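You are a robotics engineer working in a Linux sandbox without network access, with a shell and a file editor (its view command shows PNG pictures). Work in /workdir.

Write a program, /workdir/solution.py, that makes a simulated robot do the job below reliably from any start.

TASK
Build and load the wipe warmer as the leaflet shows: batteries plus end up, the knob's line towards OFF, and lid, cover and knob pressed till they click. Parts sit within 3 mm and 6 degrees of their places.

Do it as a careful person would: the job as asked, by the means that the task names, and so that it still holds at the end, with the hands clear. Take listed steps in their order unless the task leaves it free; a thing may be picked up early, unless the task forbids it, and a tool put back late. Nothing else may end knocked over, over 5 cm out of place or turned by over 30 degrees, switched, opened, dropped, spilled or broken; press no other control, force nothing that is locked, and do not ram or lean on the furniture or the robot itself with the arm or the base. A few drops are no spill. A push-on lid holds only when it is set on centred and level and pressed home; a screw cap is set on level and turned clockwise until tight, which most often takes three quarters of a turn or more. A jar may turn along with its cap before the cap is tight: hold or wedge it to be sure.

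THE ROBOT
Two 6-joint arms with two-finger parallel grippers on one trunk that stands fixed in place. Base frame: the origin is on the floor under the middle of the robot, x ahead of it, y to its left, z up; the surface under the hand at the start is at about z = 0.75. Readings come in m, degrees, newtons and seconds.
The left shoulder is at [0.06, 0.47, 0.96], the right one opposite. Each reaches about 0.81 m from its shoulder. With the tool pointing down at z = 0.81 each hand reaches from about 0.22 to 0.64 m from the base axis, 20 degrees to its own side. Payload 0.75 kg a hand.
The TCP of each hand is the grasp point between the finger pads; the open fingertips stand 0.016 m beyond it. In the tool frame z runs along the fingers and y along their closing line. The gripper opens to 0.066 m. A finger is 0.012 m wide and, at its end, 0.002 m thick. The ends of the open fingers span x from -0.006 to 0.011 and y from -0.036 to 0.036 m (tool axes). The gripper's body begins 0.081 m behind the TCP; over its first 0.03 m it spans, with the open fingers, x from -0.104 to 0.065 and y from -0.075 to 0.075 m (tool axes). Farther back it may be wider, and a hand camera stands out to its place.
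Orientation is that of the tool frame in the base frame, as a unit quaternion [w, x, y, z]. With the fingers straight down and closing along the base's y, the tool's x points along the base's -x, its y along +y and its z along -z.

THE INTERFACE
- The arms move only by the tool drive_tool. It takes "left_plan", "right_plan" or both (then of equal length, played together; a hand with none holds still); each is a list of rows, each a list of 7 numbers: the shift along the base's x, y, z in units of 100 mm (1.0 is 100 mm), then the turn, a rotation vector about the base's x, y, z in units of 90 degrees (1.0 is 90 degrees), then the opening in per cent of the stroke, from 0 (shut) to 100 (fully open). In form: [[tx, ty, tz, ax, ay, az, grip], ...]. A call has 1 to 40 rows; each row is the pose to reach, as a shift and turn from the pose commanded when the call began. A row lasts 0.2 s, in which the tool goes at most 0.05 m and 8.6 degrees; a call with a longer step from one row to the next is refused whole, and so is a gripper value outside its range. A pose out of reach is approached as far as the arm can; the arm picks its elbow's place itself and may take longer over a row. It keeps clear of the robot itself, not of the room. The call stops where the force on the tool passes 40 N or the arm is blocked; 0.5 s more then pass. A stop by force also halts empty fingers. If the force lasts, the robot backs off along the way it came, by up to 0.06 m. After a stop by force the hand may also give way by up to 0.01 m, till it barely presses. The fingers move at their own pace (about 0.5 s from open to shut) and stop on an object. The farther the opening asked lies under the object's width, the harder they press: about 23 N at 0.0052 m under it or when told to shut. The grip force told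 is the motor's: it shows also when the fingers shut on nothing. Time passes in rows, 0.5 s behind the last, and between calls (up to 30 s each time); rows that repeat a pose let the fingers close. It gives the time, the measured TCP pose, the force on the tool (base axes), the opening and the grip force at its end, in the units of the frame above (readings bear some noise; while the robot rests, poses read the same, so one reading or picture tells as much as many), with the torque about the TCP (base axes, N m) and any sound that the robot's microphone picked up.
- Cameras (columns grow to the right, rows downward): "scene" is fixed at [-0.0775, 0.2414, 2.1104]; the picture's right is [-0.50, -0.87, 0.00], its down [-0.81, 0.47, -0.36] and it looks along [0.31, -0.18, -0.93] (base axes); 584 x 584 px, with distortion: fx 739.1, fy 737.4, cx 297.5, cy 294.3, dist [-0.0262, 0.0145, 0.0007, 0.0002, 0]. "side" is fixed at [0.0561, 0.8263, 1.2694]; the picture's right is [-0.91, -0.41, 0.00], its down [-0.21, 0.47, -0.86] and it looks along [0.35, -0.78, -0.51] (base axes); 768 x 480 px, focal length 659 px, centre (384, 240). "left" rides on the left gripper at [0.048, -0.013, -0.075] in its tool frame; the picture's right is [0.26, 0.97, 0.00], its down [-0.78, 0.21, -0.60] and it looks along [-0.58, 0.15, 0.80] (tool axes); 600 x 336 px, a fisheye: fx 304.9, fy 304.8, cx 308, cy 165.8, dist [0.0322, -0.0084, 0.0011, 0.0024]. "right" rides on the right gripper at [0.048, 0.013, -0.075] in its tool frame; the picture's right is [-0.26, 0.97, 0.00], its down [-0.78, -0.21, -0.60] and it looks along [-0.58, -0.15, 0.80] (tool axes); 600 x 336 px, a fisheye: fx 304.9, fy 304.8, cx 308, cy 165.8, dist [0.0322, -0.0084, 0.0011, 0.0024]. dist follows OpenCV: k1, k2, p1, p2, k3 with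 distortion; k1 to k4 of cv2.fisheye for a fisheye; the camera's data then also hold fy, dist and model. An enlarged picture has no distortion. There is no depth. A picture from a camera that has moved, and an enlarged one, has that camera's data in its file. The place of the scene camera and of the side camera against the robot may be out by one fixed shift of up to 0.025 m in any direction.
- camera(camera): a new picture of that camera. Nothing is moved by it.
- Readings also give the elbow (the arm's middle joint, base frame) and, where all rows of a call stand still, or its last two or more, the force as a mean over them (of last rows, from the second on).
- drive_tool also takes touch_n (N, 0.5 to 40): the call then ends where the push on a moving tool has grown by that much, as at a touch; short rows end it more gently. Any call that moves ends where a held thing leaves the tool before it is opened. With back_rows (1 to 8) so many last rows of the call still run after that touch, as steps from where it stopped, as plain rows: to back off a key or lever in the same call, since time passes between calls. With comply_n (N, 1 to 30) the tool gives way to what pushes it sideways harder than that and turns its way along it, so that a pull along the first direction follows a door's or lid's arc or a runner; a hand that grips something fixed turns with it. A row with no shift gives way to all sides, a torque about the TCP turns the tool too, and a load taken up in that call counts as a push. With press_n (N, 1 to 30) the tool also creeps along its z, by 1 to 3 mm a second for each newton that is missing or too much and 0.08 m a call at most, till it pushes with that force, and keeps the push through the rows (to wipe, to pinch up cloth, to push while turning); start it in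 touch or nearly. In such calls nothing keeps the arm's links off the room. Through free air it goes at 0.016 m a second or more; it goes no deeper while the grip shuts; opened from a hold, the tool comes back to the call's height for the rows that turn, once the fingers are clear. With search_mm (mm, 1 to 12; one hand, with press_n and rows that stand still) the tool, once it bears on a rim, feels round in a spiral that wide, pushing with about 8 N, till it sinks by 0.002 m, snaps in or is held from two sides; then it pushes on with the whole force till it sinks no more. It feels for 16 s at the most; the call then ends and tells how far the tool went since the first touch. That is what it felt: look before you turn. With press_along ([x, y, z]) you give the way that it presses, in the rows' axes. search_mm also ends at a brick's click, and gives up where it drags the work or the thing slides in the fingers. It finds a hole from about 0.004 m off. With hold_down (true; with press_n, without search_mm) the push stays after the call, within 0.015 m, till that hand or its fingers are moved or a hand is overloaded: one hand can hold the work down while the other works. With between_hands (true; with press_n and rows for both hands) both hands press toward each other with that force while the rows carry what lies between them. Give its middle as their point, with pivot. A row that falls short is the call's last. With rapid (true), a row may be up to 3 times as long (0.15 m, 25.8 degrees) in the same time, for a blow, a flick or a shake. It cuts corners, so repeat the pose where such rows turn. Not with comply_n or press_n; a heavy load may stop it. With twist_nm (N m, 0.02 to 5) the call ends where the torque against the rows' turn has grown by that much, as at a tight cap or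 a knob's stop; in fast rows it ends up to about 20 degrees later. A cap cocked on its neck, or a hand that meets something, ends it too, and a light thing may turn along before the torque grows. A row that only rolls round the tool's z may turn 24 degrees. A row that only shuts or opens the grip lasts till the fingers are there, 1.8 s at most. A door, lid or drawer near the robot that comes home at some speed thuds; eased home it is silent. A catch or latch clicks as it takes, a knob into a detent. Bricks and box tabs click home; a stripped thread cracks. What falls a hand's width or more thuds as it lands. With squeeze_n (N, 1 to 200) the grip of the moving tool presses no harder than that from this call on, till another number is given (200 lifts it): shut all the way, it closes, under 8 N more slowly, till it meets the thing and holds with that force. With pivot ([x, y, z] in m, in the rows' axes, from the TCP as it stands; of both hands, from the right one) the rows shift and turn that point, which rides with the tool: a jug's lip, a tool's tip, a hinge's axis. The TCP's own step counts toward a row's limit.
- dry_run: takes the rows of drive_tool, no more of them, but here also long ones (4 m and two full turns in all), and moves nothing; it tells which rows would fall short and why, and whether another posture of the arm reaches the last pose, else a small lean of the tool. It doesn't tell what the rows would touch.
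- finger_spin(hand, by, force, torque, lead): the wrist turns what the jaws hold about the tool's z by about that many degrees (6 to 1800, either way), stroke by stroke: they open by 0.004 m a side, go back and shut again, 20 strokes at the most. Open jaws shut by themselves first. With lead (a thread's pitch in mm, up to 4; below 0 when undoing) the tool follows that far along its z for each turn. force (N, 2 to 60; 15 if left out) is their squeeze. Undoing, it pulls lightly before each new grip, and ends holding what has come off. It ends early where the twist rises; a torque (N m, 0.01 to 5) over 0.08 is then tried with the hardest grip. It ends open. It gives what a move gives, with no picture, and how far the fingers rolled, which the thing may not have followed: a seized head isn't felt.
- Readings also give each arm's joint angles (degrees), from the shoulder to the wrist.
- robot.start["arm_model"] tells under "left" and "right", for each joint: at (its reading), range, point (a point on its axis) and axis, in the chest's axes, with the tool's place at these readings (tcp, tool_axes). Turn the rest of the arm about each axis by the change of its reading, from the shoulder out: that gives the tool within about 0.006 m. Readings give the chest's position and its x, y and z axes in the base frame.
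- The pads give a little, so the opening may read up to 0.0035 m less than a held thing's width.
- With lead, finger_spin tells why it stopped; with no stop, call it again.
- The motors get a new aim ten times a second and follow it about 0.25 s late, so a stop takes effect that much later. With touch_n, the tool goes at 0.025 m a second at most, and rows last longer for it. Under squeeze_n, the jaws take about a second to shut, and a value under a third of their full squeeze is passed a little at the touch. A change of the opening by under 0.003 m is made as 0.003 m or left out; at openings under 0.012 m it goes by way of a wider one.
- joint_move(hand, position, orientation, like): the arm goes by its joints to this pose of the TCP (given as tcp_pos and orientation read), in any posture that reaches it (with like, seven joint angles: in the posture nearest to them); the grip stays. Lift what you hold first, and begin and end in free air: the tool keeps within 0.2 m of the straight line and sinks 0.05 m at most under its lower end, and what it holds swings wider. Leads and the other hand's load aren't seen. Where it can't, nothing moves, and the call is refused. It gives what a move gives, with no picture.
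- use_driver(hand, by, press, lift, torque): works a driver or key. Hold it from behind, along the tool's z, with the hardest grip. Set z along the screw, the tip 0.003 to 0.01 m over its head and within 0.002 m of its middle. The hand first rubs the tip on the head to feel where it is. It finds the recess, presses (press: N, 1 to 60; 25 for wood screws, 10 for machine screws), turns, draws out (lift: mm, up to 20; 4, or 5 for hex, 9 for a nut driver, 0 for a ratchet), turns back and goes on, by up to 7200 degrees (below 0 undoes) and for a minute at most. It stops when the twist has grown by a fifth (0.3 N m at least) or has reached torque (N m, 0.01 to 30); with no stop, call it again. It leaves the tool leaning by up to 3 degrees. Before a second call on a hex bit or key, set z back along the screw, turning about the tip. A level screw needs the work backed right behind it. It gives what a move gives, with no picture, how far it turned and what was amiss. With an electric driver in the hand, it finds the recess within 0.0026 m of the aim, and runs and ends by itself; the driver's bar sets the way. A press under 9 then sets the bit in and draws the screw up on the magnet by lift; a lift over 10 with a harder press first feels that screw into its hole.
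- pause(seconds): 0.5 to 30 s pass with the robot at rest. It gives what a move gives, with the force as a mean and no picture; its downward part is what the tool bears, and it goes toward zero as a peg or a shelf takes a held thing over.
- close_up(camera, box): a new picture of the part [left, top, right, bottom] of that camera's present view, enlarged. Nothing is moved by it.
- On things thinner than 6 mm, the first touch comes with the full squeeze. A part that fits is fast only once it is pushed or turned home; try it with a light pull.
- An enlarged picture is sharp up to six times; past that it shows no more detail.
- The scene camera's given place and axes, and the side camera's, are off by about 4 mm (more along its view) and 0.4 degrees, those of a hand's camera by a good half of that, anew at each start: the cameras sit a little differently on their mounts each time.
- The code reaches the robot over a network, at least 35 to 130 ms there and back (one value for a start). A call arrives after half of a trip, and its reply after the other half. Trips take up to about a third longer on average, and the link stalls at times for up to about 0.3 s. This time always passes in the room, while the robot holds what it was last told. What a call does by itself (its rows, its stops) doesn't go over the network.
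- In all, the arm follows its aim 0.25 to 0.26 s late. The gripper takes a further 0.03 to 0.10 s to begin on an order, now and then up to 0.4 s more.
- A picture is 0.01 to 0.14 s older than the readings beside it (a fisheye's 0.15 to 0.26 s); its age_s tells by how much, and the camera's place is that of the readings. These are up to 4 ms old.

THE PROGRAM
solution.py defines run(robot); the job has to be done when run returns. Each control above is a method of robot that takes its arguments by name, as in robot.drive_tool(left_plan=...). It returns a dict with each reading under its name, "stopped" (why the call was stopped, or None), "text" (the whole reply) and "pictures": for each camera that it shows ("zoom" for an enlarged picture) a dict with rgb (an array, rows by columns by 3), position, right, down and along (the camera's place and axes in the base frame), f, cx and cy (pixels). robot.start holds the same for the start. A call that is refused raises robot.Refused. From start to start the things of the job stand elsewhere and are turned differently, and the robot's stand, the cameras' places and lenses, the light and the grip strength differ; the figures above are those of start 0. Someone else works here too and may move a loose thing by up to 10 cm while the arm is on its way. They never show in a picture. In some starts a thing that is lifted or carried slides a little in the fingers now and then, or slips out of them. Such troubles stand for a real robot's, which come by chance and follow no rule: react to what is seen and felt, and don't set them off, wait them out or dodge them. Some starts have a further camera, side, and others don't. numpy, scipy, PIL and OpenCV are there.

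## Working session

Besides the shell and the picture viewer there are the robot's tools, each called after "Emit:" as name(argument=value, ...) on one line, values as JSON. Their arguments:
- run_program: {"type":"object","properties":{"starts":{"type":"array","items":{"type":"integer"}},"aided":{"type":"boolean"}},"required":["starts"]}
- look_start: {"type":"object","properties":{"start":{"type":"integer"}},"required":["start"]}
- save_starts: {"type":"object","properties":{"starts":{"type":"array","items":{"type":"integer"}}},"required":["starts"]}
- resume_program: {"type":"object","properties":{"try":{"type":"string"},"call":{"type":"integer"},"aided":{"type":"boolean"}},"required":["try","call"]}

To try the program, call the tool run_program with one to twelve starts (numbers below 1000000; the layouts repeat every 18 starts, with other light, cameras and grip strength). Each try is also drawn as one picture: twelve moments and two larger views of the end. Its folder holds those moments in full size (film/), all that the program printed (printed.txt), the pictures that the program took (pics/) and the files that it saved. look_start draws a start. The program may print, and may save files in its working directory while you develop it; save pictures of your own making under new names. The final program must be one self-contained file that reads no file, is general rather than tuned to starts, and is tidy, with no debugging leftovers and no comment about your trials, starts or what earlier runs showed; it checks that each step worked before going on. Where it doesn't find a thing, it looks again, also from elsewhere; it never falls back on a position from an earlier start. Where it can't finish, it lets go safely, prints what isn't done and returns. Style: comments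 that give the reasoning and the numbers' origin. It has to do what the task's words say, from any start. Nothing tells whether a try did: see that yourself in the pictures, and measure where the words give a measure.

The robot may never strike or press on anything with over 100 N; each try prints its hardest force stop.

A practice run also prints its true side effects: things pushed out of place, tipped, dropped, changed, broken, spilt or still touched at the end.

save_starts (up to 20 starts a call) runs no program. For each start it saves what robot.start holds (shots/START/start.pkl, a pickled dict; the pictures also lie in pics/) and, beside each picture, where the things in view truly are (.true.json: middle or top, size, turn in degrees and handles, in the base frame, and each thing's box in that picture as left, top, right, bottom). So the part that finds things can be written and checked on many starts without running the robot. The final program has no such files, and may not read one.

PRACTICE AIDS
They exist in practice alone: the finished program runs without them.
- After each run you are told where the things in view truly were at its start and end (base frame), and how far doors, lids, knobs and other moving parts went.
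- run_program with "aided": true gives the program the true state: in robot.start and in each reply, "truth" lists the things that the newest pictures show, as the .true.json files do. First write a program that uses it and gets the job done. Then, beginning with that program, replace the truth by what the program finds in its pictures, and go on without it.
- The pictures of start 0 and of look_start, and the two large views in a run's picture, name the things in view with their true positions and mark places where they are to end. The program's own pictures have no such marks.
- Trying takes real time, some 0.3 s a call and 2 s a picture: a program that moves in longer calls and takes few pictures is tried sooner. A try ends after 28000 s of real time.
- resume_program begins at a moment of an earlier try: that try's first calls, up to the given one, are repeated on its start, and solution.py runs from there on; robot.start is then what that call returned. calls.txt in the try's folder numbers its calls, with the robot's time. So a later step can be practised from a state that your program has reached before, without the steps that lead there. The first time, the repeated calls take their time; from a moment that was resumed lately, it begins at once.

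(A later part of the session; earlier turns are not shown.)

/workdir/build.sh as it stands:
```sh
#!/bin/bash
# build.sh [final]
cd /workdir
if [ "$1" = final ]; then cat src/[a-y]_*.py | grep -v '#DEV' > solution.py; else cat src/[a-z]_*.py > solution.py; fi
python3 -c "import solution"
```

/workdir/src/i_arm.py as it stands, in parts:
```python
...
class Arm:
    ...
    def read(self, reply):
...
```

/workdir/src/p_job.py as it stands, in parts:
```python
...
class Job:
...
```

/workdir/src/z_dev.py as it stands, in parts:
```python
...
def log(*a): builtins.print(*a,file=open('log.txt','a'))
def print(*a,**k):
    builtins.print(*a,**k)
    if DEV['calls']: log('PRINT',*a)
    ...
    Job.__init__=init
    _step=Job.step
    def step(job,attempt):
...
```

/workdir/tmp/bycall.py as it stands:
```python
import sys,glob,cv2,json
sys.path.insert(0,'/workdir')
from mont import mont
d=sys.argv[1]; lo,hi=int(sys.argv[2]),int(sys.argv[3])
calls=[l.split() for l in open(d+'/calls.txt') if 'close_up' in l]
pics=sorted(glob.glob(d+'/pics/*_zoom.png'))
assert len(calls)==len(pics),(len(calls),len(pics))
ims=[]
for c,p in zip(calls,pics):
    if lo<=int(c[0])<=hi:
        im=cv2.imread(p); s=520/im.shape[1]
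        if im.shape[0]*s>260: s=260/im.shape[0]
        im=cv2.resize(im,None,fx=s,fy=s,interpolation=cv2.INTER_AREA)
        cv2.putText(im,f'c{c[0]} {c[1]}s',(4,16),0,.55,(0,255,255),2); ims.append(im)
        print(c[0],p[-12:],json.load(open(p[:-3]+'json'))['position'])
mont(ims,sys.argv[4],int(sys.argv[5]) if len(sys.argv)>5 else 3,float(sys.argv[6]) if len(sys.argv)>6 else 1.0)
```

```bash
cd /workdir && cat src/i_arm.py
```

```text
# ----------------------------------------------------------------------------
# One arm. Its poses are the true ones: the readings corrected by the joints'
# offsets, which are found anew from the hand camera's pictures.
# ----------------------------------------------------------------------------

WIDE_BOX = [60, 0, 540, 160]       # of a hand camera's picture: the fingers and all that is under them
STIFFNESS = np.array([80, 220, 220, 15, 50, 8]) * RAD     # N m a degree, from pressing on a table
MOST_LEAD = 6.6                    # degrees; a joint that stays over 7 behind its aim counts as blocked
MOST_PUSH = 33.0                   # N as read; one more stage would run into the robot's stop at 40
ROW_MM, ROW_DEGREES = 34.0, 6.0    # under the limits of 50 and 8.6, with room for the slack


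def slack(radius):
    """Where friction leaves each joint against its aim after moving up (first row) or down.

    The shoulder bears the arm's weight, so its share grows with the tool's distance.
    """
    far = (radius - 350) / 200
    return np.array([[-0.28, 0.28 + 0.27 * far, 0.0, -0.16, -0.1, -0.22],
                     [0.3, 1.42 + 0.75 * far, 0.93, 0.18, 0.17, 0.33]])


class Arm:
    def __init__(self, robot, side):
        self.robot, self.side = robot, side
        self.chain = Chain(robot.start, side)
        self.offsets = np.zeros(6)
        self.slack_error = np.zeros((2, 6))
        self.opening = FULL_OPENING        # as asked for; width is as read
        self.heard = ""
        self.read(robot.start)
        self.command, self.adrift = self.chain.tool(self.joints), True     # adrift: the command is a guess
        self.given_mount = inv(self.command) @ camera_pose(robot.start["pictures"][side])
        self.mount = self.given_mount
        # Over the robot's own platform the arm hides nothing and is clear of the other one.
        # The way there leads through the gate, round the arm's own base.
        inward = -np.sign(self.chain.shoulder[1])
        self.rest = flat(*self.chain.shoulder + (-80, 225 * inward, 60), 110 * inward) @ DOWN
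        self.gate = flat(*self.chain.shoulder + (190, 215 * inward, 40), 48 * inward) @ DOWN

    def read(self, reply):
        joints = np.array(reply[self.side + "_joint angles"])[[0, 1, 3, 4, 5, 6]] * self.chain.signs
        # The angles are rounded to 0.1 degree, or 1 mm; the tool's place is read ten times finer.
        miss = np.array(reply[self.side + "_tcp_pos"]) * 1000 - self.chain.tool(joints)[:3, 3]
        self.joints = joints + np.linalg.pinv(self.chain.jacobian(joints)[:3]) @ miss
        self.width = reply[self.side + "_grip_width"] * 1000
        self.force = np.array(reply[self.side + "_wrist_force"], float)
        self.torque = np.array(reply[self.side + "_wrist_torque"], float)

    @property
    def tool(self):
        return self.chain.tool(self.joints + self.offsets)

    def felt_aim(self):
        """The joints' aims as far as they can be felt: the base joint bears no weight, so its torque tells its lead."""
        torque = self.chain.jacobian(self.joints)[:, 0] @ np.append(self.force / RAD / 1000, self.torque)
        return self.joints - np.eye(6)[0] * torque / STIFFNESS[0]

    def bearing(self, joints, push):
        """The joints' lead that makes the tool bear down by push (N)."""
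        return -push * self.chain.jacobian(joints)[2] / RAD / 1000 / STIFFNESS

    def send(self, aims):
        """Play rows of joint aims. Rows count from the pose last commanded, so that is kept."""
        for first in range(0, len(aims), 40):
            poses = [self.chain.tool(aim) for aim in aims[first:first + 40]]
            rows = [[*map(float, between(self.command, pose) / np.repeat([100, 90], 3)),
                     float(100 * self.opening / FULL_OPENING)] for pose in poses]
            try:
                reply = self.robot.drive_tool(**{self.side + "_plan": rows})
            except self.robot.Refused as refusal:
                raise Trouble(f"a move was refused: {refusal}") from refusal
            self.read(reply)
            self.heard += "".join(line for line in reply["text"].splitlines() if line.startswith("heard"))
            self.command, stopped = poses[-1], reply["stopped"]
            DEV.setdefault('felt', []).append((self.chain.solve(self.command) - self.felt_aim())[0])  #DEV
            # A stop that falls between two calls is not told, yet it changes the commanded pose.
            if not stopped and abs(self.chain.solve(self.command) - self.felt_aim())[0] > 0.6 * MOST_LEAD:
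                stopped = f"the {self.side} arm has given up its aim"
            if stopped or "commanded pose is now the measured" in reply["text"]:
                self.command, self.adrift = self.chain.tool(self.felt_aim()), True
            if stopped:
                raise Trouble(stopped)

    def follow(self, path, push=0.0, free=True):
        """Go through the poses, each joint aimed ahead by its friction, bearing down by push (N)."""
        wanted = np.vstack([self.joints, self.chain.solve(np.array(path)) - self.offsets])
        count = len(wanted)
        aims = []
        for k, (joints, load) in enumerate(zip(wanted, np.broadcast_to(push, count))):
            travel = wanted[min(k + 2, count - 1)] - wanted[max(k - 3, 0)]
            way = np.clip(travel / 0.12, -1, 1)
            share = np.array([1 + way, 1 - way]) / 2
            radius = norm(self.chain.tool(joints)[:2, 3] - self.chain.shoulder[:2])
            aims.append(joints - (share * (slack(radius) + self.slack_error)).sum(0) + self.bearing(joints, load))
        self.send(self.lead_in(aims[0]) + aims[1:] + aims[-1:])
        if free:
            self.slack_error += 0.2 * share * np.clip(self.joints - wanted[-1], -0.4, 0.4)

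    def haul(self, goal):
        """Drag a load. The soft joints pull only by trailing their aims, so most of that lead is kept.

        Sideways the arm gives 15 N at most, about what the loaded housing takes. So it
        never bears down, and the harder it pulls that way, the more it lifts.
        """
        lead = self.chain.solve(self.command) - self.joints
        lead += self.bearing(self.joints, -self.force[2] - abs(lead[0]))
        lead = 0.9 * lead + self.chain.solve(self.chain.within_reach(goal)) - self.offsets - self.joints
        self.send(self.lead_in(self.joints + lead * min(1.0, MOST_LEAD / np.abs(lead).max()), 7))

    def lead_in(self, aim, pace=ROW_MM):
        """Rows from the present command to this aim."""
        step = between(self.command, self.chain.tool(aim))
        count = int(max(norm(step[:3]) / pace, norm(step[3:]) / ROW_DEGREES)) + 1
        return list(np.linspace(self.chain.solve(self.command), aim, count + 1)[1:])

    def line(self, start, end, pace=ROW_MM):
        """Poses along a straight line, eased in and out. The wrist turns the way its joints allow."""
        first, last = self.chain.solve(start), self.chain.solve(end)
        shares = np.linspace(0, 1, 9)
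        samples = [self.chain.tool(first + share * (last - first)) for share in shares]
        turning = 8 * max(norm(between(a, b)[3:]) for a, b in zip(samples, samples[1:]))
        length = max(norm(end[:3, 3] - start[:3, 3]) / pace, turning / ROW_DEGREES)
        speeds = np.array([0.4] + [1.0] * int(np.ceil(length - 0.8)) + [0.4])
        path = []
        for share in np.cumsum(speeds) / speeds.sum():
            pose = self.chain.tool(first + share * (last - first))
            pose[:3, 3] = start[:3, 3] + share * (end[:3, 3] - start[:3, 3])
            path.append(self.chain.within_reach(pose))
        return path

    def go(self, *poses, pace=ROW_MM, **options):
        stops = [self.tool] + [self.chain.within_reach(pose) for pose in poses]
        self.follow([pose for a, b in zip(stops, stops[1:]) for pose in self.line(a, b, pace)], **options)

    @property
    def parked(self):
        return norm(between(self.tool, self.rest)[:3]) < 80

    def raised(self, pose, level):
        """The pose with its fingertips brought up to a level, as a list; empty if they are there already."""
        rise = level - apply(pose, TIP)[2]
        return [shift(z=rise) @ pose] if rise > 4 else []

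    def travel(self, goal, level):
        """Up to a level, across and down."""
        first = [self.gate] if self.parked else self.raised(self.tool, level)
        self.go(*first, *self.raised(goal, level), goal)

    def park(self, level):
        if not self.parked:
            self.go(*self.raised(self.tool, level), self.gate, self.rest)

    def settle(self, pose, point, tolerance, tries=4):
        """Correct the pose until a point of the tool frame is within tolerance; height counts half."""
        for attempt in range(tries + 1):
            miss = (apply(self.tool, point) - apply(pose, point)) * (1, 1, 0.5)
            if norm(miss) < tolerance or attempt == tries:
                return norm(miss)
            self.go(pose)

    def grip(self, opening):
        """Move the fingers; at 0 they squeeze whatever is between them."""
        self.opening = min(opening, FULL_OPENING)
        self.send([self.chain.solve(self.command)] * 2)

    def straddle(self, above, goal, width):
        """Come down the last stretch with the fingers either side of a thing."""
        self.opening = min(FULL_OPENING, width + 2 * FINGER_GAP)
        self.go(above, goal, pace=10)
        if self.settle(goal, TIP, 1.5, tries=2) > 3.5:
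            raise Trouble("the fingers did not get to their place")

    def seize(self, width):
        self.grip(0)
        if not self.holds(width):
            raise Trouble(f"the fingers closed to {self.width:.1f} mm, not to {width:.1f}")

    def holds(self, width):
        """The pads give by up to 3.5 mm."""
        return self.opening == 0 and -3.6 < self.width - width < 2.5

    def release(self, rise):
        """Take the load off, open a little and go up."""
        self.follow([self.tool] * 2, free=False)
        self.grip(self.width + 1.5 + 2 * PARTING_GAP)
        self.go(shift(z=rise) @ self.tool, pace=10)

    def press(self, pushes, enough):
        """Bear down harder and harder until enough() is true; tell whether it came true."""
        for push in pushes:
            if enough() or self.force[2] > MOST_PUSH:
                break
            try:
                self.follow([self.tool] * 3, push=push, free=False)
            except Trouble:
                break
            dev(None, 'push', None, push, self.force, self.width)  #DEV
        return enough()

    def clicked(self):
        return any(sound in self.heard for sound in ("click", "snap"))

    def go_to_rest(self):
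        """A move by the joints to the resting pose also makes the commanded pose known."""
        try:
            reply = self.robot.joint_move(
                hand=self.side, position=list(map(float, self.rest[:3, 3] / 1000)),
                orientation=list(map(float, np.roll(Rotation.from_matrix(self.rest[:3, :3]).as_quat(), 1))),
                like=list(map(float, np.insert(self.chain.solve(self.rest) * self.chain.signs, 2, 0))))
        except self.robot.Refused:
            self.go(self.rest)
        else:
            self.read(reply)
            self.adrift = bool(reply["stopped"])
            self.command = self.chain.tool(self.joints) if self.adrift else self.rest

    def look(self, box=WIDE_BOX):
        """The hand camera's view, taken at rest, with the fingers masked."""
        for _ in range(3):
            picture = self.robot.close_up(camera=self.side, box=box)["pictures"]["zoom"]
            drift = between(self.chain.tool(self.joints) @ self.given_mount, camera_pose(picture))
            if norm(drift * np.repeat([1, 2], 3)) < 1.0:
                break
            self.read(self.robot.pause(seconds=0.5))
        view = View(picture, self.tool @ self.mount)
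        for profile in (WEDGE, ROOT):
            for finger in finger_points(profile, self.width):
                hull = cv2.convexHull(view.project(apply(self.tool, finger))[0].round().astype(np.int32))
                cv2.fillConvexPoly(view.free, hull, 0)
                cv2.polylines(view.free, [hull], True, 0, 9)
        return view
```

```bash
cd /workdir && cat > tmp/knobstats.py <<'E'
import glob,re,os
for f in sorted(glob.glob('runs/*/log.txt')):
    if int(f.split('/')[1][:3])<14: continue
    t=open(f).read()
    i=t.find('===== knob')
    if i<0: continue
    out=[]
    for seg in t[i:].split('===== ')[1:]:
        head=seg.split('\n')[0]
        pushes=re.findall(r'(tamp|snap|push \d+|hop \d|PRINT Knob.*)',seg)
        out.append(head[5:24]+' '+' '.join(p.replace('push ','').replace('hop ','h') for p in pushes)+' | '+' '.join(re.findall(r'sits [\d.]+ [\d.]+ (\[.*?\])',seg)))
    print(f.split('/')[1],' ## '.join(out))
E
python3 tmp/knobstats.py | cut -c1-260
```

```text
014_start56 right 0.75 0.00 27 h0 h1 10 16 snap 22 | [-0.8 -0. 0.9 -0.3 -0.4 -2.7]
014_start62 right 1.08 5.00 27 h0 10 16 snap 22 | [-0.7 0.1 1.3 0.1 -0. -2.9]
014_start63 right 0.09 0.00 27 h0 10 16 22 snap 27 | [-0.1 -0.4 1.8 -0. -0.3 -0.1]
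014_start68 right 0.17 0.00 27 h0 h1 h2 10 16 snap 22 | [-0.1 0. 1.4 -0.2 -0. 1.9]
015_start73 right 1.44 0.00 27 h0 10 16 snap 22 | [-0.1 0.4 1.6 -0. 0.2 -1.2]
015_start78 right 0.19 0.00 27 h0 10 16 snap 22 | [-0.1 0.2 1.6 -0.4 -0.1 -2. ]
015_start82 right 1.12 5.00 27 h0 10 16 snap 22 | [-0.7 -0.3 1.3 0.2 -0.1 -2.7]
015_start83 right 0.15 0.00 27 h0 10 16 snap 22 | [ 0.2 -0. 0.9 0.1 0.1 1.3]
015_start85 right 0.14 0.00 27 h0 10 16 snap 22 | [-0.1 0. 1.1 -0.2 -0.1 -0.8]
015_start89 right 0.10 0.00 27 h0 h1 h2 h3 h4 h5 10 16 snap 22 | [-0.6 -0.1 1.7 -0.3 -0.2 2.6]
017_start107 right 0.17 0.00 27 h0 10 16 snap 22 | [ 0.1 -0.2 1.3 -0.1 0.1 0.1]
018_start108 right 0.23 0.00 27 h0 10 16 snap 22 | [ 0. -0.1 1.5 -0.2 -0.1 -0.1]
018_start109 right 1.55 10.00 27 h0 10 snap 16 | [-1. -0.4 1.9 -0.1 -0.1 -0.5]
018_start110 right 2.52 10.00 27 h0 10 16 snap 22 | [-1. -0.8 1.4 -0.5 0.1 1.1]
018_start111 right 3.43 15.00 27 h0 10 16 snap 22 | [ 0.5 -0.3 3.6 0.2 0.2 -0.2]
018_start112 right 0.22 0.00 27 h0 10 16 snap 22 | [ 0.2 -0.1 1.3 -0.1 0.1 0.8]
018_start113 right 0.29 0.00 27 h0 h1 10 16 22 snap 27 | [-0.3 -0.4 1.4 -0.1 0.2 -0.1]
018_start114 right 0.28 0.00 27 h0 h1 h2 h3 h4 h5 10 16 22 27 snap 32 | [ 0.1 -0.3 1. -0.2 0. -0.9]
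018_start115 right 0.57 5.00 27 h0 10 snap 16 | [-0.1 -0.2 1.5 -0.3 -0.1 0.5]
020_start101 right 0.39 0.00 27 PRINT Knob, attempt 1: injected drop |  ## right 0.40 0.00 27 h0 10 snap 16 | [-0.7 -0.7 1.1 0.2 -0.3 -0.6]
020_start99 right 0.16 0.00 27 PRINT Knob, attempt 1: injected drop |  ## right 0.17 0.00 27 h0 h1 h2 h3 h4 h5 10 16 22 snap 27 | [-0.2 -0.1 1.2 -0.1 -0.2 -4.6]
022_start117 right 0.94 5.00 27 h0 10 16 snap 22 | [ 0.2 -0. 1.4 -0.2 -0. 0.2]
022_start118 right 1.25 5.00 27 h0 10 16 snap 22 | [-0.7 0.1 1. 0.1 -0.1 -0.1]
022_start119 right 0.25 0.00 27 h0 h1 10 16 snap 22 | [ 0.2 -0.1 0.4 -0.3 -0.1 -0.5]
022_start120 right 0.16 0.00 27 h0 10 16 22 27 32 36 tamp 10 16 22 snap 27 | [ 0.1 0. 0.8 -0.1 -0. 0.2]
022_start121 right 0.24 0.00 27 h0 10 16 snap 22 | [-0.4 -0.3 1.9 -0.2 -0.5 -0.2]
022_start122 right 0.28 0.00 27 h0 h1 h2 10 16 snap 22 | [-0.1 -0.2 1.4 -0.1 0. -0.5]
022_start123 right 0.15 0.00 27 h0 h1 10 16 snap 22 | [ 0.4 0.4 -0.2 0.2 -0. -0.1]
022_start124 right 0.27 0.00 27 h0 10 16 snap 22 | [-0.2 0.1 0.9 -0.1 -0. 0.3]
022_start125 right 0.19 0.00 27 h0 h1 10 16 22 27 snap 32 | [-0.1 -0.5 1.6 0.3 -0.1 3. ]
023_start126 right 0.22 0.00 27 h0 10 16 snap 22 | [ 0.1 -0.1 1.3 -0.2 -0.1 -0. ]
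023_start127 right 1.59 2.50 27 h0 h1 h2 h3 10 16 snap 22 | [-0.1 0.3 1.7 0.1 -0.1 0.1]
023_start128 right 2.09 7.50 27 h0 10 16 22 27 32 snap 36 | [-0. 0.3 1.5 -0.1 0.1 0.8]
023_start129 right 3.29 15.00 27 h0 10 16 snap 22 | [ 0. 0. 2.3 0.6 0.3 -0.3]
023_start130 right 0.22 0.00 27 h0 h1 h2 10 16 22 snap 27 | [ 0.1 0.1 0.9 -0.1 -0.1 -1.2]
023_start131 right 0.27 0.00 27 h0 h1 10 16 snap 22 | [-0.1 -0.5 1.2 -0.1 0.1 -0.5]
023_start132 right 0.29 0.00 27 h0 10 16 snap 22 | [-0.1 -0.3 1.2 -0.1 0.1 0.4]
023_start133 right 0.57 5.00 27 h0 10 16 snap 22 | [ 0.1 0.1 1. 0.1 -0.2 0.9]
023_start134 right 1.16 2.50 27 h0 10 16 snap 22 | [-0.4 0. 1.1 -0.1 -0.5 -0. ]
023_start135 right 0.36 2.50 27 h0 10 16 snap 22 | [ 0.1 -0. 1.3 -0.3 -0.1 0. ]
023_start136 right 1.19 5.00 27 h0 10 16 snap 22 | [-0.6 0. 1.1 0.2 -0.1 0. ]
023_start138 right 0.17 0.00 27 h0 10 16 snap 22 | [ 0.2 -0.1 1.3 -0.1 0. -0.5]
025_start137 right 0.27 0.00 27 h0 10 snap 16 | [ 0.3 -0.1 0.6 -0.1 0. -0.3]
025_start139 right 0.24 0.00 27 h0 h1 h2 h3 h4 h5 10 16 snap 22 | [-0.4 -0.7 1.5 0.1 -0.1 0.8]
025_start141 right 0.16 0.00 27 h0 10 16 snap 22 | [ 0.4 0.1 0. 0.2 -0. -0.1]
025_start142 right 0.22 2.50 27 h0 h1 10 snap 16 | [ 0.3 0.3 -0.1 0.2 -0. -0. ]
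025_start143 right 0.18 0.00 27 h0 h1 h2 10 16 22 snap 27 | [ 0.2 -0.1 1.1 0. 0.1 0.2]
025_start144 right 0.24 0.00 27 h0 10 16 snap 22 | [ 0.1 0.1 0.9 0. -0.1 -0.3]
025_start145 right 1.50 2.50 27 h0 10 16 snap 22 | [-0.1 0.4 1.7 0. 0.1 0.2]
025_start146 right 2.41 10.00 27 h0 10 16 snap 22 | [-0.5 0.2 2. -0.4 -0.1 0.5]
025_start147 right 3.49 17.50 27 h0 10 16 22 27 32 36 tamp 10 16 22 snap 27 | [ 0.2 -0.1 2.6 0.6 0.1 -1.5]
025_start148 right 0.23 0.00 27 h0 10 16 snap 22 | [ 0.2 0.1 0.8 -0. -0.1 0.3]
025_start149 right 0.27 0.00 27 h0 h1 h2 10 16 snap 22 | [ 0. -0.1 1. 0. 0.1 -0.4]
026_start1014 right 0.29 0.00 27 h0 10 16 22 snap 27 | [ 0. -0.4 1.5 0. -0. 0.8]
026_start1015 right 0.89 7.50 27 h0 10 16 snap 22 | [ 0.2 0. 1.4 -0.2 0.1 0.5]
026_start140 right 0.27 0.00 27 h0 10 16 22 27 snap 32 | [-0.2 0. 1.6 -0.3 -0.3 -0.4]
027_start1020 right 0.18 0.00 27 h0 10 16 22 snap 27 | [-0.1 -0.1 1.4 -0.3 -0.3 -0.6]
027_start1021 right 0.24 0.00 27  |  ## right 0.25 0.00 27 h0 10 16 snap 22 | [-0.1 -0.5 1.4 -0.1 0. -0.4]
041_start180 right 0.23 0.00 27 h0 10 16 snap 22 | [ 0.2 -0.1 1.2 -0.1 -0. -0.3]
041_start182 right 2.92 15.00 27 h0 h1 h2 6 12 10 16 snap 22 | [-0.4 0.2 2. -0.5 -0.1 0.9]
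041_start184 right 0.27 0.00 27 h0 10 16 snap 22 | [ 0.2 0. 0.9 -0.1 0.1 -0. ]
041_start185 right 0.27 0.00 27 h0 h1 h2 h3 h4 h5 10 16 snap 22 | [-0. -0.4 1.1 -0.1 0.1 -0.2]
041_start188 right 1.23 2.50 27 h0 10 16 22 snap 27 | [-0.9 0. 1.1 -0.1 -0.4 0.5]
041_start194 right 0.29 0.00 27 h0 h1 h2 h3 h4 h5 10 16 snap 22 | [-0.7 -0.5 2.4 -0.3 -0.7 -1.1]
041_start197 right 0.20 0.00 27 h0 h1 h2 10 16 snap 22 | [ 0.1 -0.7 1. 0. 0. 0. ]
046_start201 right 3.42 15.00 27 h0 10 16 22 27 32 tamp 10 16 22 27 32 36 PRINT Knob, attempt 1: the knob does not go home |  ## left 0.67 0.00 27 - h0 10 16 22 snap 27 | [ 0.7 0.2 0.4 0.4 0.1 -1. ]
```

```bash
cd /workdir && python3 - <<'E'
import cv2,glob,numpy as np
fs=[glob.glob(f'runs/046_start201/v{n}_*.jpg')[0] for n in (113,117,123,125,129,135)]
ims=[cv2.imread(f) for f in fs]; print([i.shape for i in ims])
h=min(i.shape[0] for i in ims); w=min(i.shape[1] for i in ims)
ims=[cv2.resize(i,(w,h)) for i in ims]
m=np.vstack([np.hstack(ims[i:i+2]) for i in (0,2,4)])
cv2.imwrite('tmp/k201.png',cv2.resize(m,None,fx=1500/m.shape[1],fy=1500/m.shape[1],interpolation=cv2.INTER_AREA))
E
grep -l "Knob" runs/*/printed.txt | xargs grep -H Knob | cut -c1-140
```

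```text
[(600, 600, 3), (600, 600, 3), (600, 600, 3), (600, 600, 3), (600, 600, 3), (600, 600, 3)]
runs/020_start101/printed.txt:Knob, attempt 1: injected drop
runs/020_start99/printed.txt:Knob, attempt 1: injected drop
runs/045_start201/printed.txt:Knob, attempt 1: the knob can't be set in as it is held
runs/045_start201/printed.txt:Knob, attempt 2: the knob sticks 5 mm over its seat
runs/045_start201/printed.txt:Knob, attempt 3: the knob can't be set in as it is held
runs/045_start201/printed.txt:Knob, attempt 4: the knob can't be set in as it is held
runs/045_start201/printed.txt:Knob, attempt 5: the knob sticks 5 mm over its seat
runs/046_start201/printed.txt:Knob, attempt 1: the knob does not go home
```

View /workdir/tmp/k201.png

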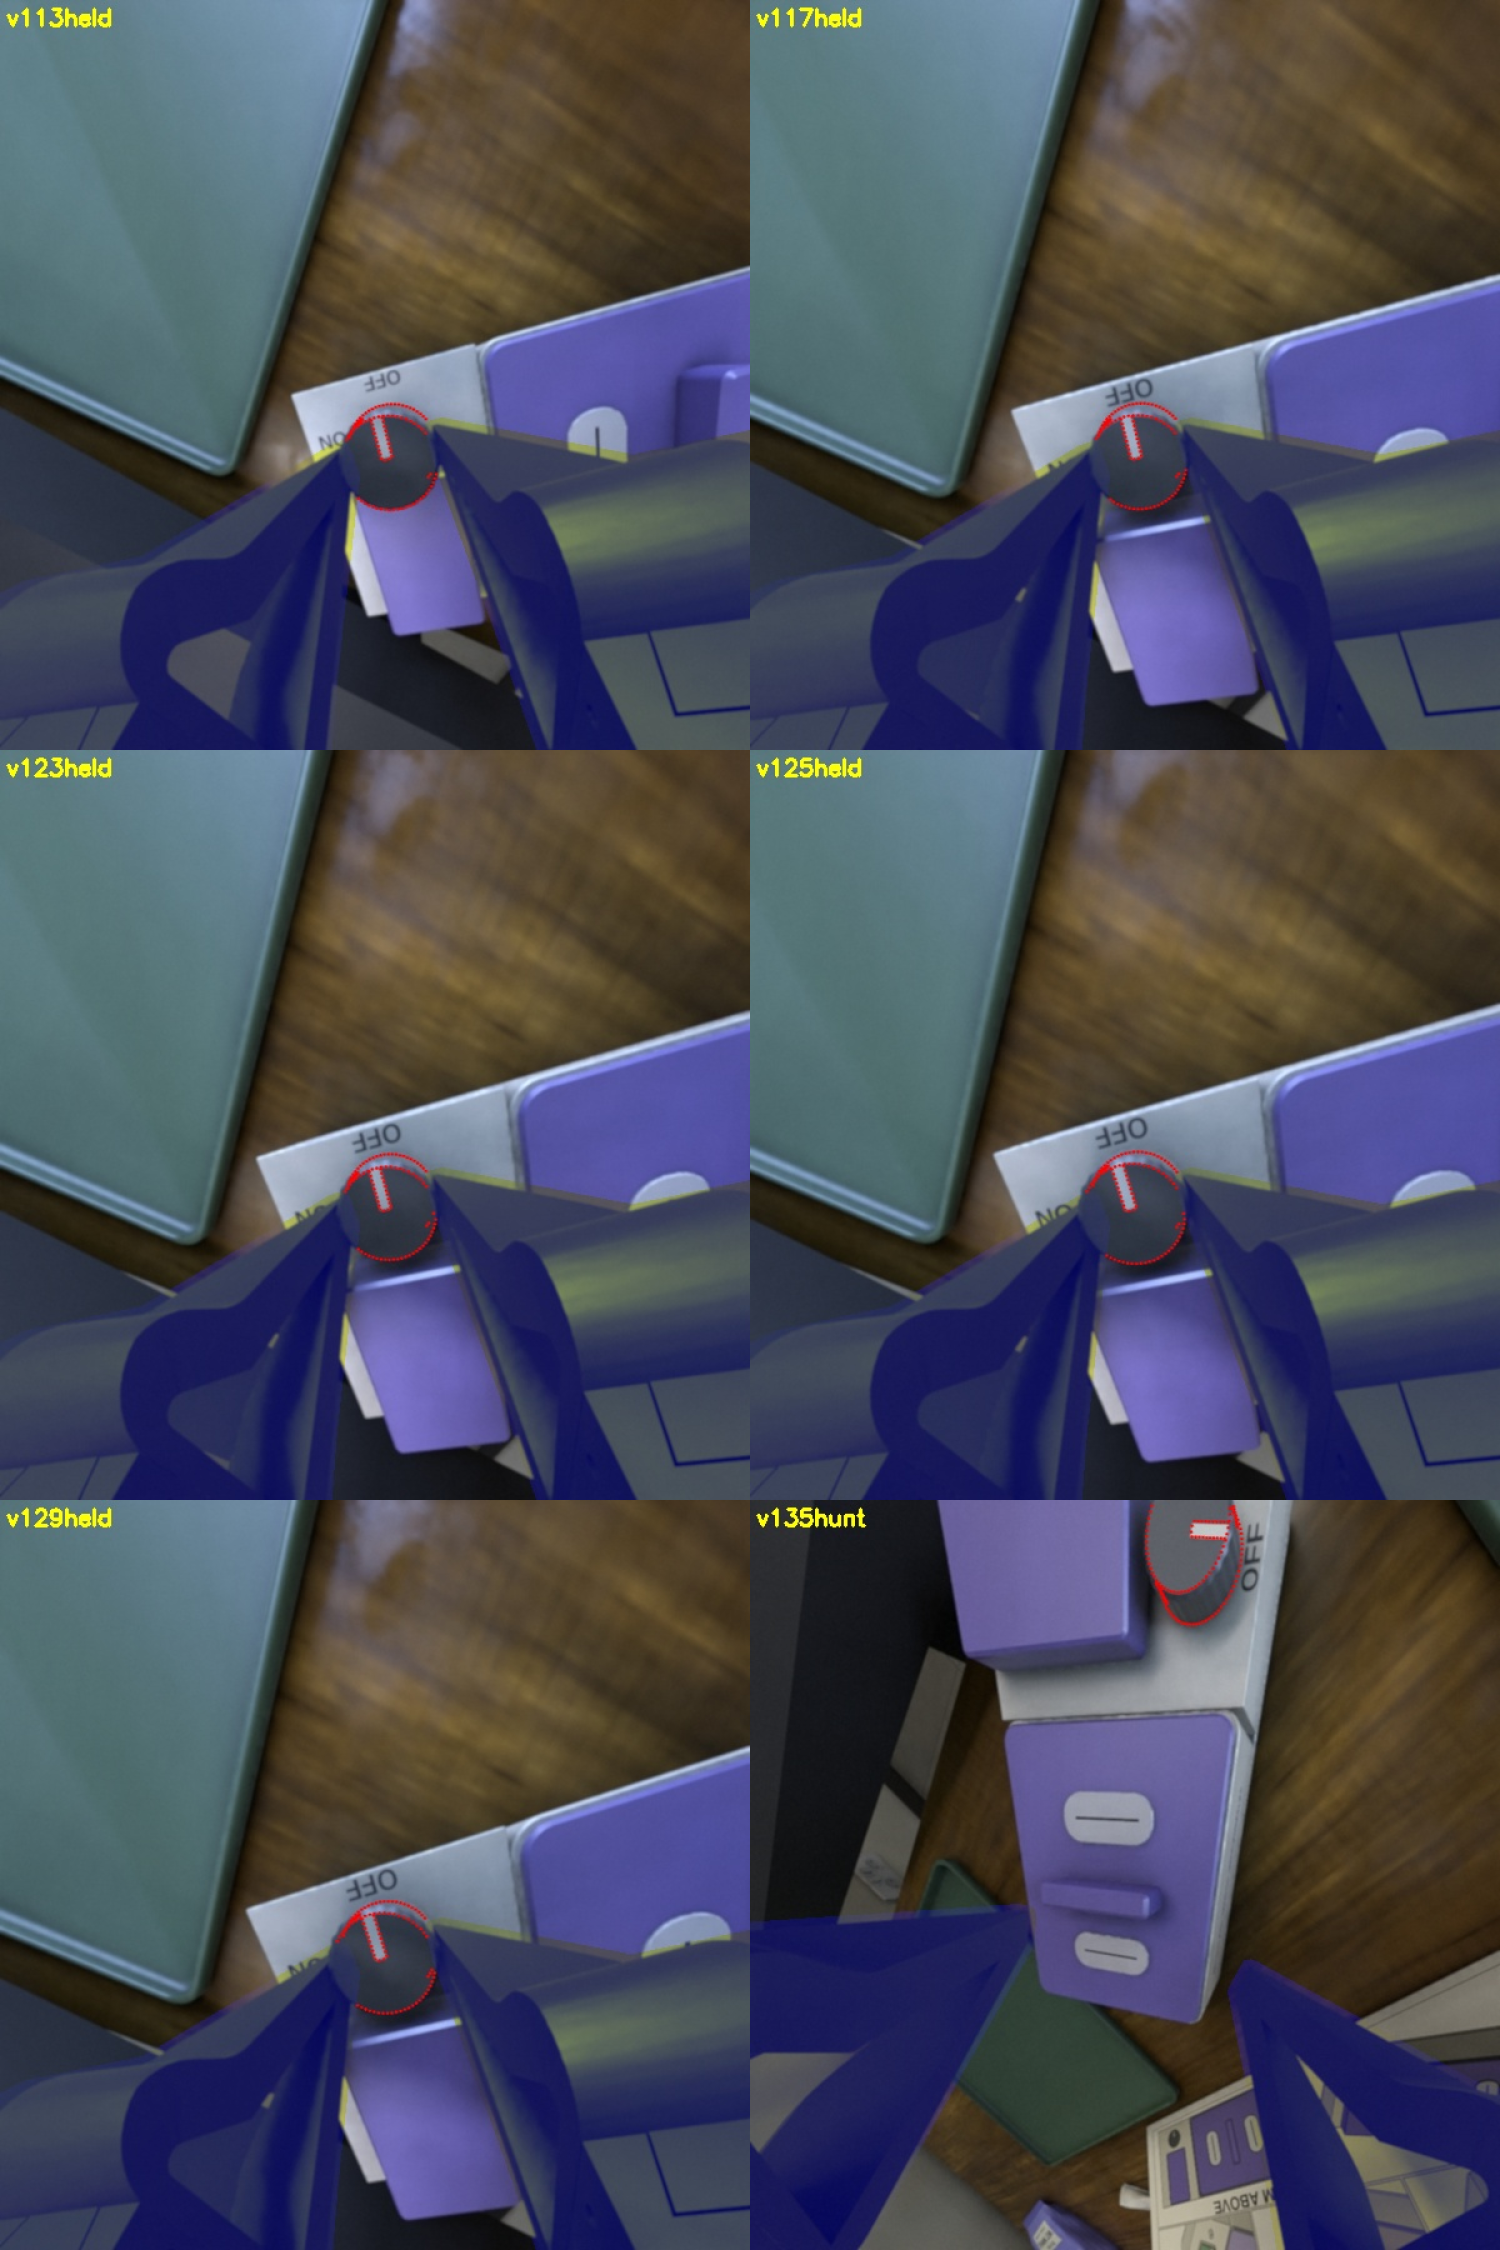

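```bash
cd /workdir && grep -n "def sits" -A22 src/j_bench.py; grep -n "def see_part" -A22 src/j_bench.py; grep -n "def by_pointer" -A16 src/*.py; sed -n 345,400p runs/045_start201/calls.txt | tr '\n' ';'; python3 tmp/bycall.py runs/045_start201 345 425 tmp/s201b.png 6 0.42
```

```text
143:    def sits(self, view, part, seat):
144-        """Whether the view shows the part in its seat. One picture tells height poorly; that is felt."""
145-        shape, pose = part.kind.shape, self.housing.pose @ seat
146-        top = shift(z=shape.size[2])
147-        errors = spread((1, 1, 2, 1, 1, 3), pose @ top, pose)
148-        fit = judged([view], shape, fit_edges([view], shape, pose, errors, self.obstacles(part), (7, 4, 3)))
149-        miss = between(pose @ top, by_pointer(view, shape, fit.pose) @ top)
150-        sight = apply(pose, top[:3, 3]) - view.pose[:3, 3]
151-        miss[:2] -= sight[:2] / sight[2] * min(0.0, miss[2])      # it can't lie under its seat
152-        dev(view, 'sits', [(shape, fit.pose)], fit.score, fit.support, miss, truth(part.kind))  #DEV
153-        # Once a part is down in its hole, that keeps it within the 3 mm asked for; 1 mm more is the picture's doubt.
154-        return fit.score > 0.55 and norm(miss[:2]) < 4 and miss[2] < 4.5 and norm(miss[3:]) < 6
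130:    def see_part(self, view, part, sigma):
131-        """Bring a loose part's pose up to date from a hand's view.
132-
133-        Where the part is expected its edges are proof enough; from so near, glare can take its colour.
134-        """
135-        shape, others = part.kind.shape, self.obstacles(part)
136-        errors = spread(sigma, shift(*apply(part.pose, shape.middle)), part.pose)
137-        fit = best_fit([view], shape, part.pose, errors, others, tries=20)
138-        dev(view, 'part', [(shape, fit.pose)], fit.score, fit.support, between(part.pose, fit.pose))  #DEV
139-        if fit.score < 0.62:
140-            raise Trouble(f"the {part.kind.name} is not where it was expected")
141-        part.pose = by_pointer(view, shape, fit.pose)
142-
143-    def sits(self, view, part, seat):
144-        """Whether the view shows the part in its seat. One picture tells height poorly; that is felt."""
145-        shape, pose = part.kind.shape, self.housing.pose @ seat
146-        top = shift(z=shape.size[2])
147-        errors = spread((1, 1, 2, 1, 1, 3), pose @ top, pose)
148-        fit = judged([view], shape, fit_edges([view], shape, pose, errors, self.obstacles(part), (7, 4, 3)))
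149-        miss = between(pose @ top, by_pointer(view, shape, fit.pose) @ top)
150-        sight = apply(pose, top[:3, 3]) - view.pose[:3, 3]
151-        miss[:2] -= sight[:2] / sight[2] * min(0.0, miss[2])      # it can't lie under its seat
152-        dev(view, 'sits', [(shape, fit.pose)], fit.score, fit.support, miss, truth(part.kind))  #DEV
src/d_vision.py:164:def by_pointer(view, shape, pose):
src/d_vision.py-165-    """The pose, turned to the direction of the shape's pointer. The line's place is left free, for
src/d_vision.py-166-    an error of 0.3 mm in the middle of a knob would make 2 degrees of it."""
src/d_vision.py-167-    if shape.pointer is None:
src/d_vision.py-168-        return pose
src/d_vision.py-169-    errors = spread((2, 0.05, 0.05, 0.02, 0.02, 40), pose @ shift(*shape.pointer.edges[:, :3].mean(0)), pose)
src/d_vision.py-170-    line = fit_edges([view], shape.pointer, pose, errors, reaches=(4, 3, 3))
src/d_vision.py-171-    return pose @ turn(z=yaw_of(inv(pose) @ line.pose)) if line.score > 0.7 else pose
345 733.0 s drive_tool;346 734.2 s drive_tool;347 735.9 s drive_tool;348 737.3 s drive_tool;349 738.5 s drive_tool;350 738.5 s close_up;351 744.5 s drive_tool;352 744.6 s close_up;353 747.8 s drive_tool;354 747.9 s close_up;355 749.6 s drive_tool;356 751.9 s drive_tool;357 760.5 s drive_tool;358 762.2 s drive_tool;359 762.3 s close_up;360 764.1 s drive_tool;361 772.7 s drive_tool;362 774.8 s drive_tool;363 777.1 s drive_tool;364 778.5 s drive_tool;365 779.7 s drive_tool;366 781.9 s drive_tool;367 787.7 s drive_tool;368 787.7 s close_up;369 803.4 s close_up;370 807.5 s close_up;371 808.1 s close_up;372 813.9 s drive_tool;373 814.0 s close_up;374 816.1 s drive_tool;375 816.2 s close_up;376 818.4 s drive_tool;377 818.5 s close_up;378 834.7 s drive_tool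;379 834.7 s close_up;380 837.6 s drive_tool;381 837.6 s close_up;382 839.2 s drive_tool;383 841.4 s drive_tool;384 850.0 s drive_tool;385 851.5 s drive_tool;386 851.5 s close_up;387 853.8 s drive_tool;388 853.8 s close_up;389 855.8 s drive_tool;390 857.2 s drive_tool;391 858.6 s drive_tool;392 860.0 s drive_tool;393 861.3 s drive_tool;394 863.5 s drive_tool;395 865.3 s drive_tool;396 866.9 s drive_tool;397 868.4 s drive_tool;398 870.8 s drive_tool;399 879.4 s drive_tool;400 880.6 s drive_tool;350 396_zoom.png [0.2119, 0.0487, 0.9574]
352 398_zoom.png [0.3009, -0.254, 0.9205]
354 400_zoom.png [0.299, -0.2532, 0.8607]
359 406_zoom.png [0.3196, 0.124, 0.9568]
368 415_zoom.png [-0.0457, 0.0136, 1.7836]
369 416_zoom.png [-0.0457, 0.0136, 1.7836]
370 418_zoom.png [-0.0457, 0.0136, 1.7836]
371 419_zoom.png [-0.0457, 0.0136, 1.7836]
373 421_zoom.png [0.252, -0.2119, 0.986]
375 423_zoom.png [0.3036, -0.2761, 1.0029]
377 425_zoom.png [0.3573, -0.3436, 0.9891]
379 427_zoom.png [0.2932, -0.2629, 0.9181]
381 429_zoom.png [0.2882, -0.2617, 0.8591]
386 435_zoom.png [0.3174, 0.1249, 0.9593]
388 437_zoom.png [0.3179, 0.1263, 0.9394]
406 455_zoom.png [-0.0457, 0.0136, 1.7836]
407 456_zoom.png [-0.0457, 0.0136, 1.7836]
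408 458_zoom.png [-0.0457, 0.0136, 1.7836]
409 459_zoom.png [-0.0457, 0.0136, 1.7836]
411 461_zoom.png [0.2539, -0.214, 0.985]
413 463_zoom.png [0.3065, -0.2795, 1.0034]
415 465_zoom.png [0.3584, -0.344, 0.9862]
417 467_zoom.png [0.2948, -0.2663, 0.9174]
419 469_zoom.png [0.2882, -0.263, 0.8585]
424 475_zoom.png [0.3176, 0.1242, 0.9557]
```

View /workdir/tmp/s201b.png

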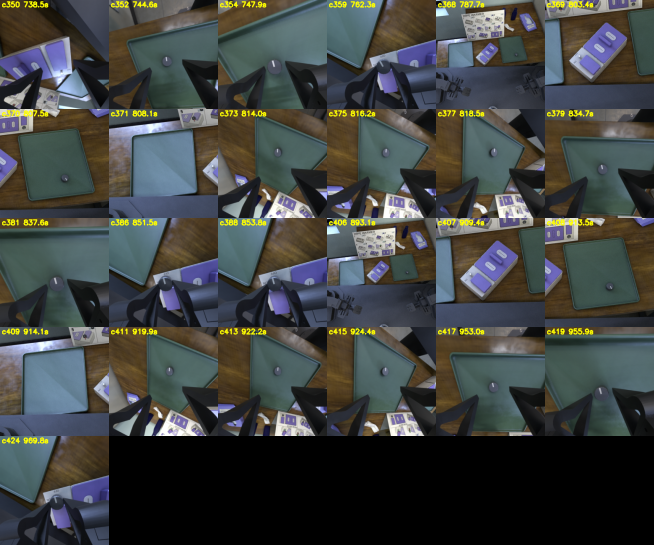

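```bash
cd /workdir && python3 - <<'E'
p='src/z_dev.py'; t=open(p).read()
i=t.index("    _step=Job.step")
t=t[:i]
t=t.replace("SKIP=0","SKIP=10")
open(p,'w').write(t)
E
./build.sh; python3 - <<'E'
import cv2,numpy as np
ims=[cv2.imread(f'/workdir/runs/045_start201/pics/{n}_zoom.png') for n in (400,406,435,437,469,475)]
ims=[cv2.resize(i[240:520,170:450],None,fx=1.8,fy=1.8,interpolation=cv2.INTER_CUBIC) for i in ims]
m=np.vstack([np.hstack(ims[:3]),np.hstack(ims[3:])])
cv2.imwrite('/workdir/tmp/k201b.png',(255*(m/255.)**0.7).astype(np.uint8))
E
```

```text
(no output)
```

View /workdir/tmp/k201b.png

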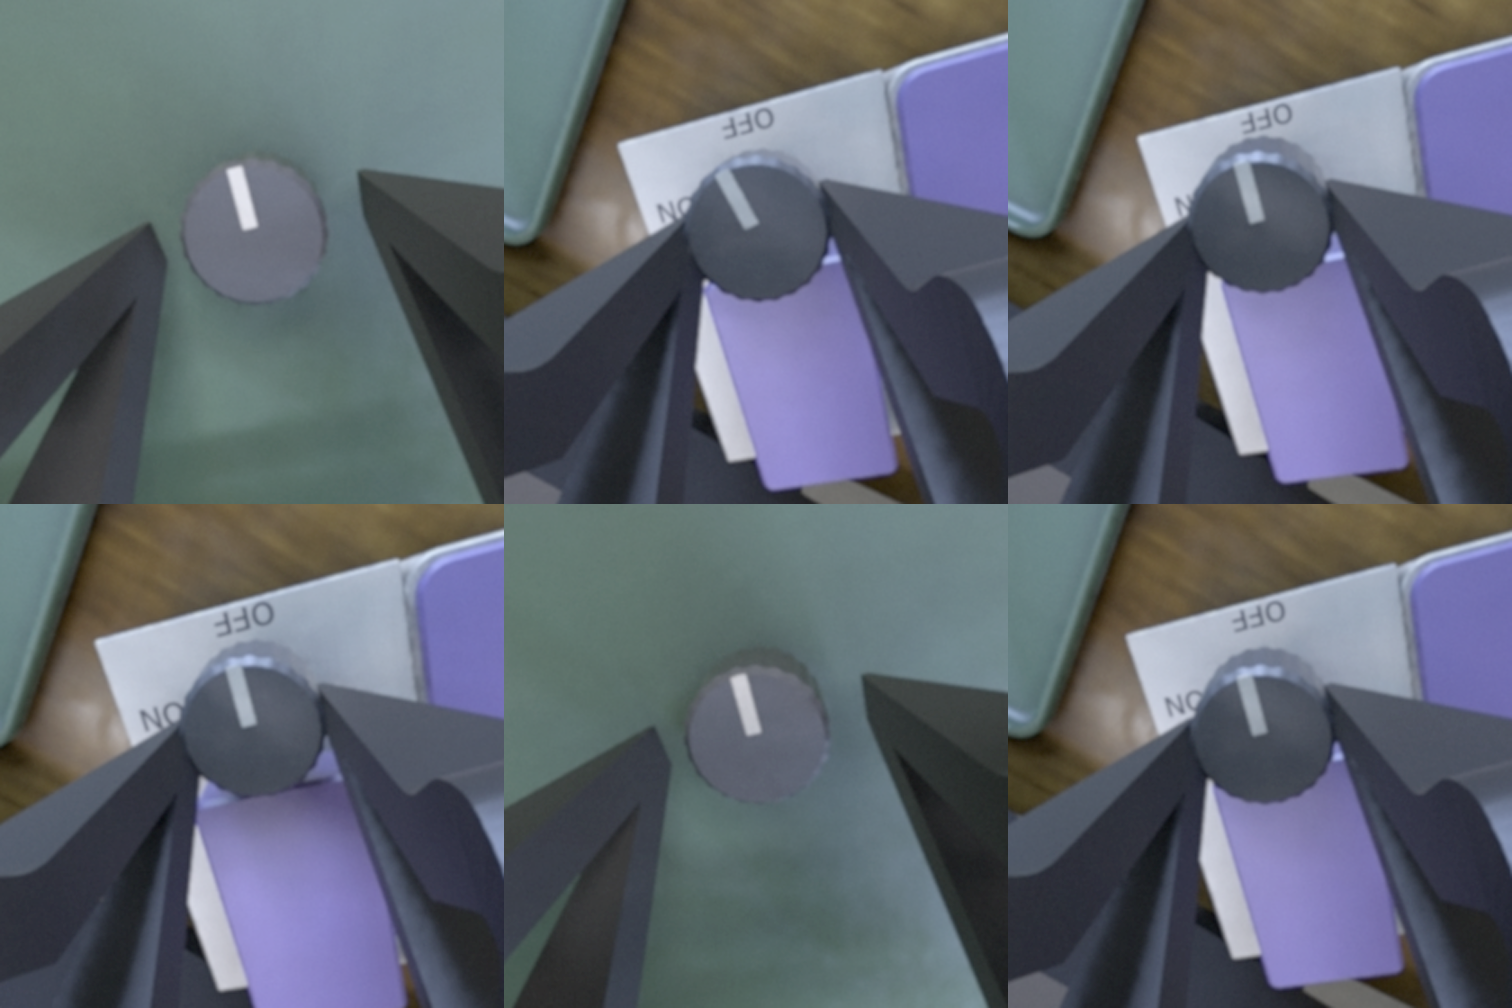

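Emit:
resume_program(try="045_start201", call=350, aided=true)

```text
start 201: the program ran to its end; ended at 899 s after 68 calls; force stops 0; side effects: none; picture: runs/047_start201/film.png
truly, at the start (base frame, m): warmer housing middle [0.374, 0.049, 0.788], turned 114.0 degrees; heater plate middle [0.264, 0.38, 0.767], turned -83.0 degrees; twin tub middle [0.403, 0.396, 0.776], turned -83.0 degrees; wipe stack middle [0.279, 0.249, 0.769], turned -83.0 degrees; press plate middle [0.334, -0.327, 0.761], turned -84.0 degrees; wipe stack middle [0.418, 0.265, 0.769], turned -83.0 degrees; press plate middle [0.473, -0.311, 0.761], turned -84.0 degrees; battery middle [0.278, -0.144, 0.779], turned -84.0 degrees; battery middle [0.343, -0.137, 0.779], turned -84.0 degrees; warmer lid middle [0.46, -0.176, 0.77], turned -84.0 degrees; battery cover middle [0.315, -0.202, 0.764], turned -84.0 degrees; heat knob middle [0.322, -0.265, 0.763], turned -84.0 degrees; parts tray middle [0.394, -0.231, 0.757], turned -84.0 degrees; wipe warmer leaflet middle [0.622, 0.069, 0.883], turned -83.0 degrees; parts tray middle [0.339, 0.339, 0.757], turned -83.0 degrees; yellow bottle lid middle [0.753, 0.141, 0.907], turned to -0.0 degrees (shut 0.0, open 150.0)
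truly, at the end (base frame, m): warmer housing middle [0.329, 0.044, 0.788], turned 139.0 degrees; heater plate middle [0.357, 0.018, 0.771], turned -42.0 degrees; twin tub middle [0.357, 0.018, 0.784], turned -41.0 degrees; wipe stack middle [0.331, 0.043, 0.781], turned 138.0 degrees; press plate middle [0.331, 0.042, 0.803], turned -42.0 degrees; wipe stack middle [0.383, -0.003, 0.781], turned 139.0 degrees; press plate middle [0.384, -0.005, 0.803], turned -42.0 degrees; battery middle [0.25, 0.068, 0.803], turned -77.0 degrees; battery middle [0.268, 0.09, 0.803], turned -59.0 degrees; warmer lid middle [0.357, 0.019, 0.824], turned -41.0 degrees; battery cover middle [0.259, 0.079, 0.824], turned -42.0 degrees; heat knob middle [0.296, 0.121, 0.823], turned 138.0 degrees
truly, parts that move: yellow bottle lid turns from 0 (shut) to 150 (open) degrees: -0 at the start, -0 to -0 on the way, -0 at the end; navy bottle lid turns from 0 (shut) to 150 (open) degrees: -0 at the start, -0 to -0 on the way, -0 at the end
The wipe warmer is built and loaded.
```

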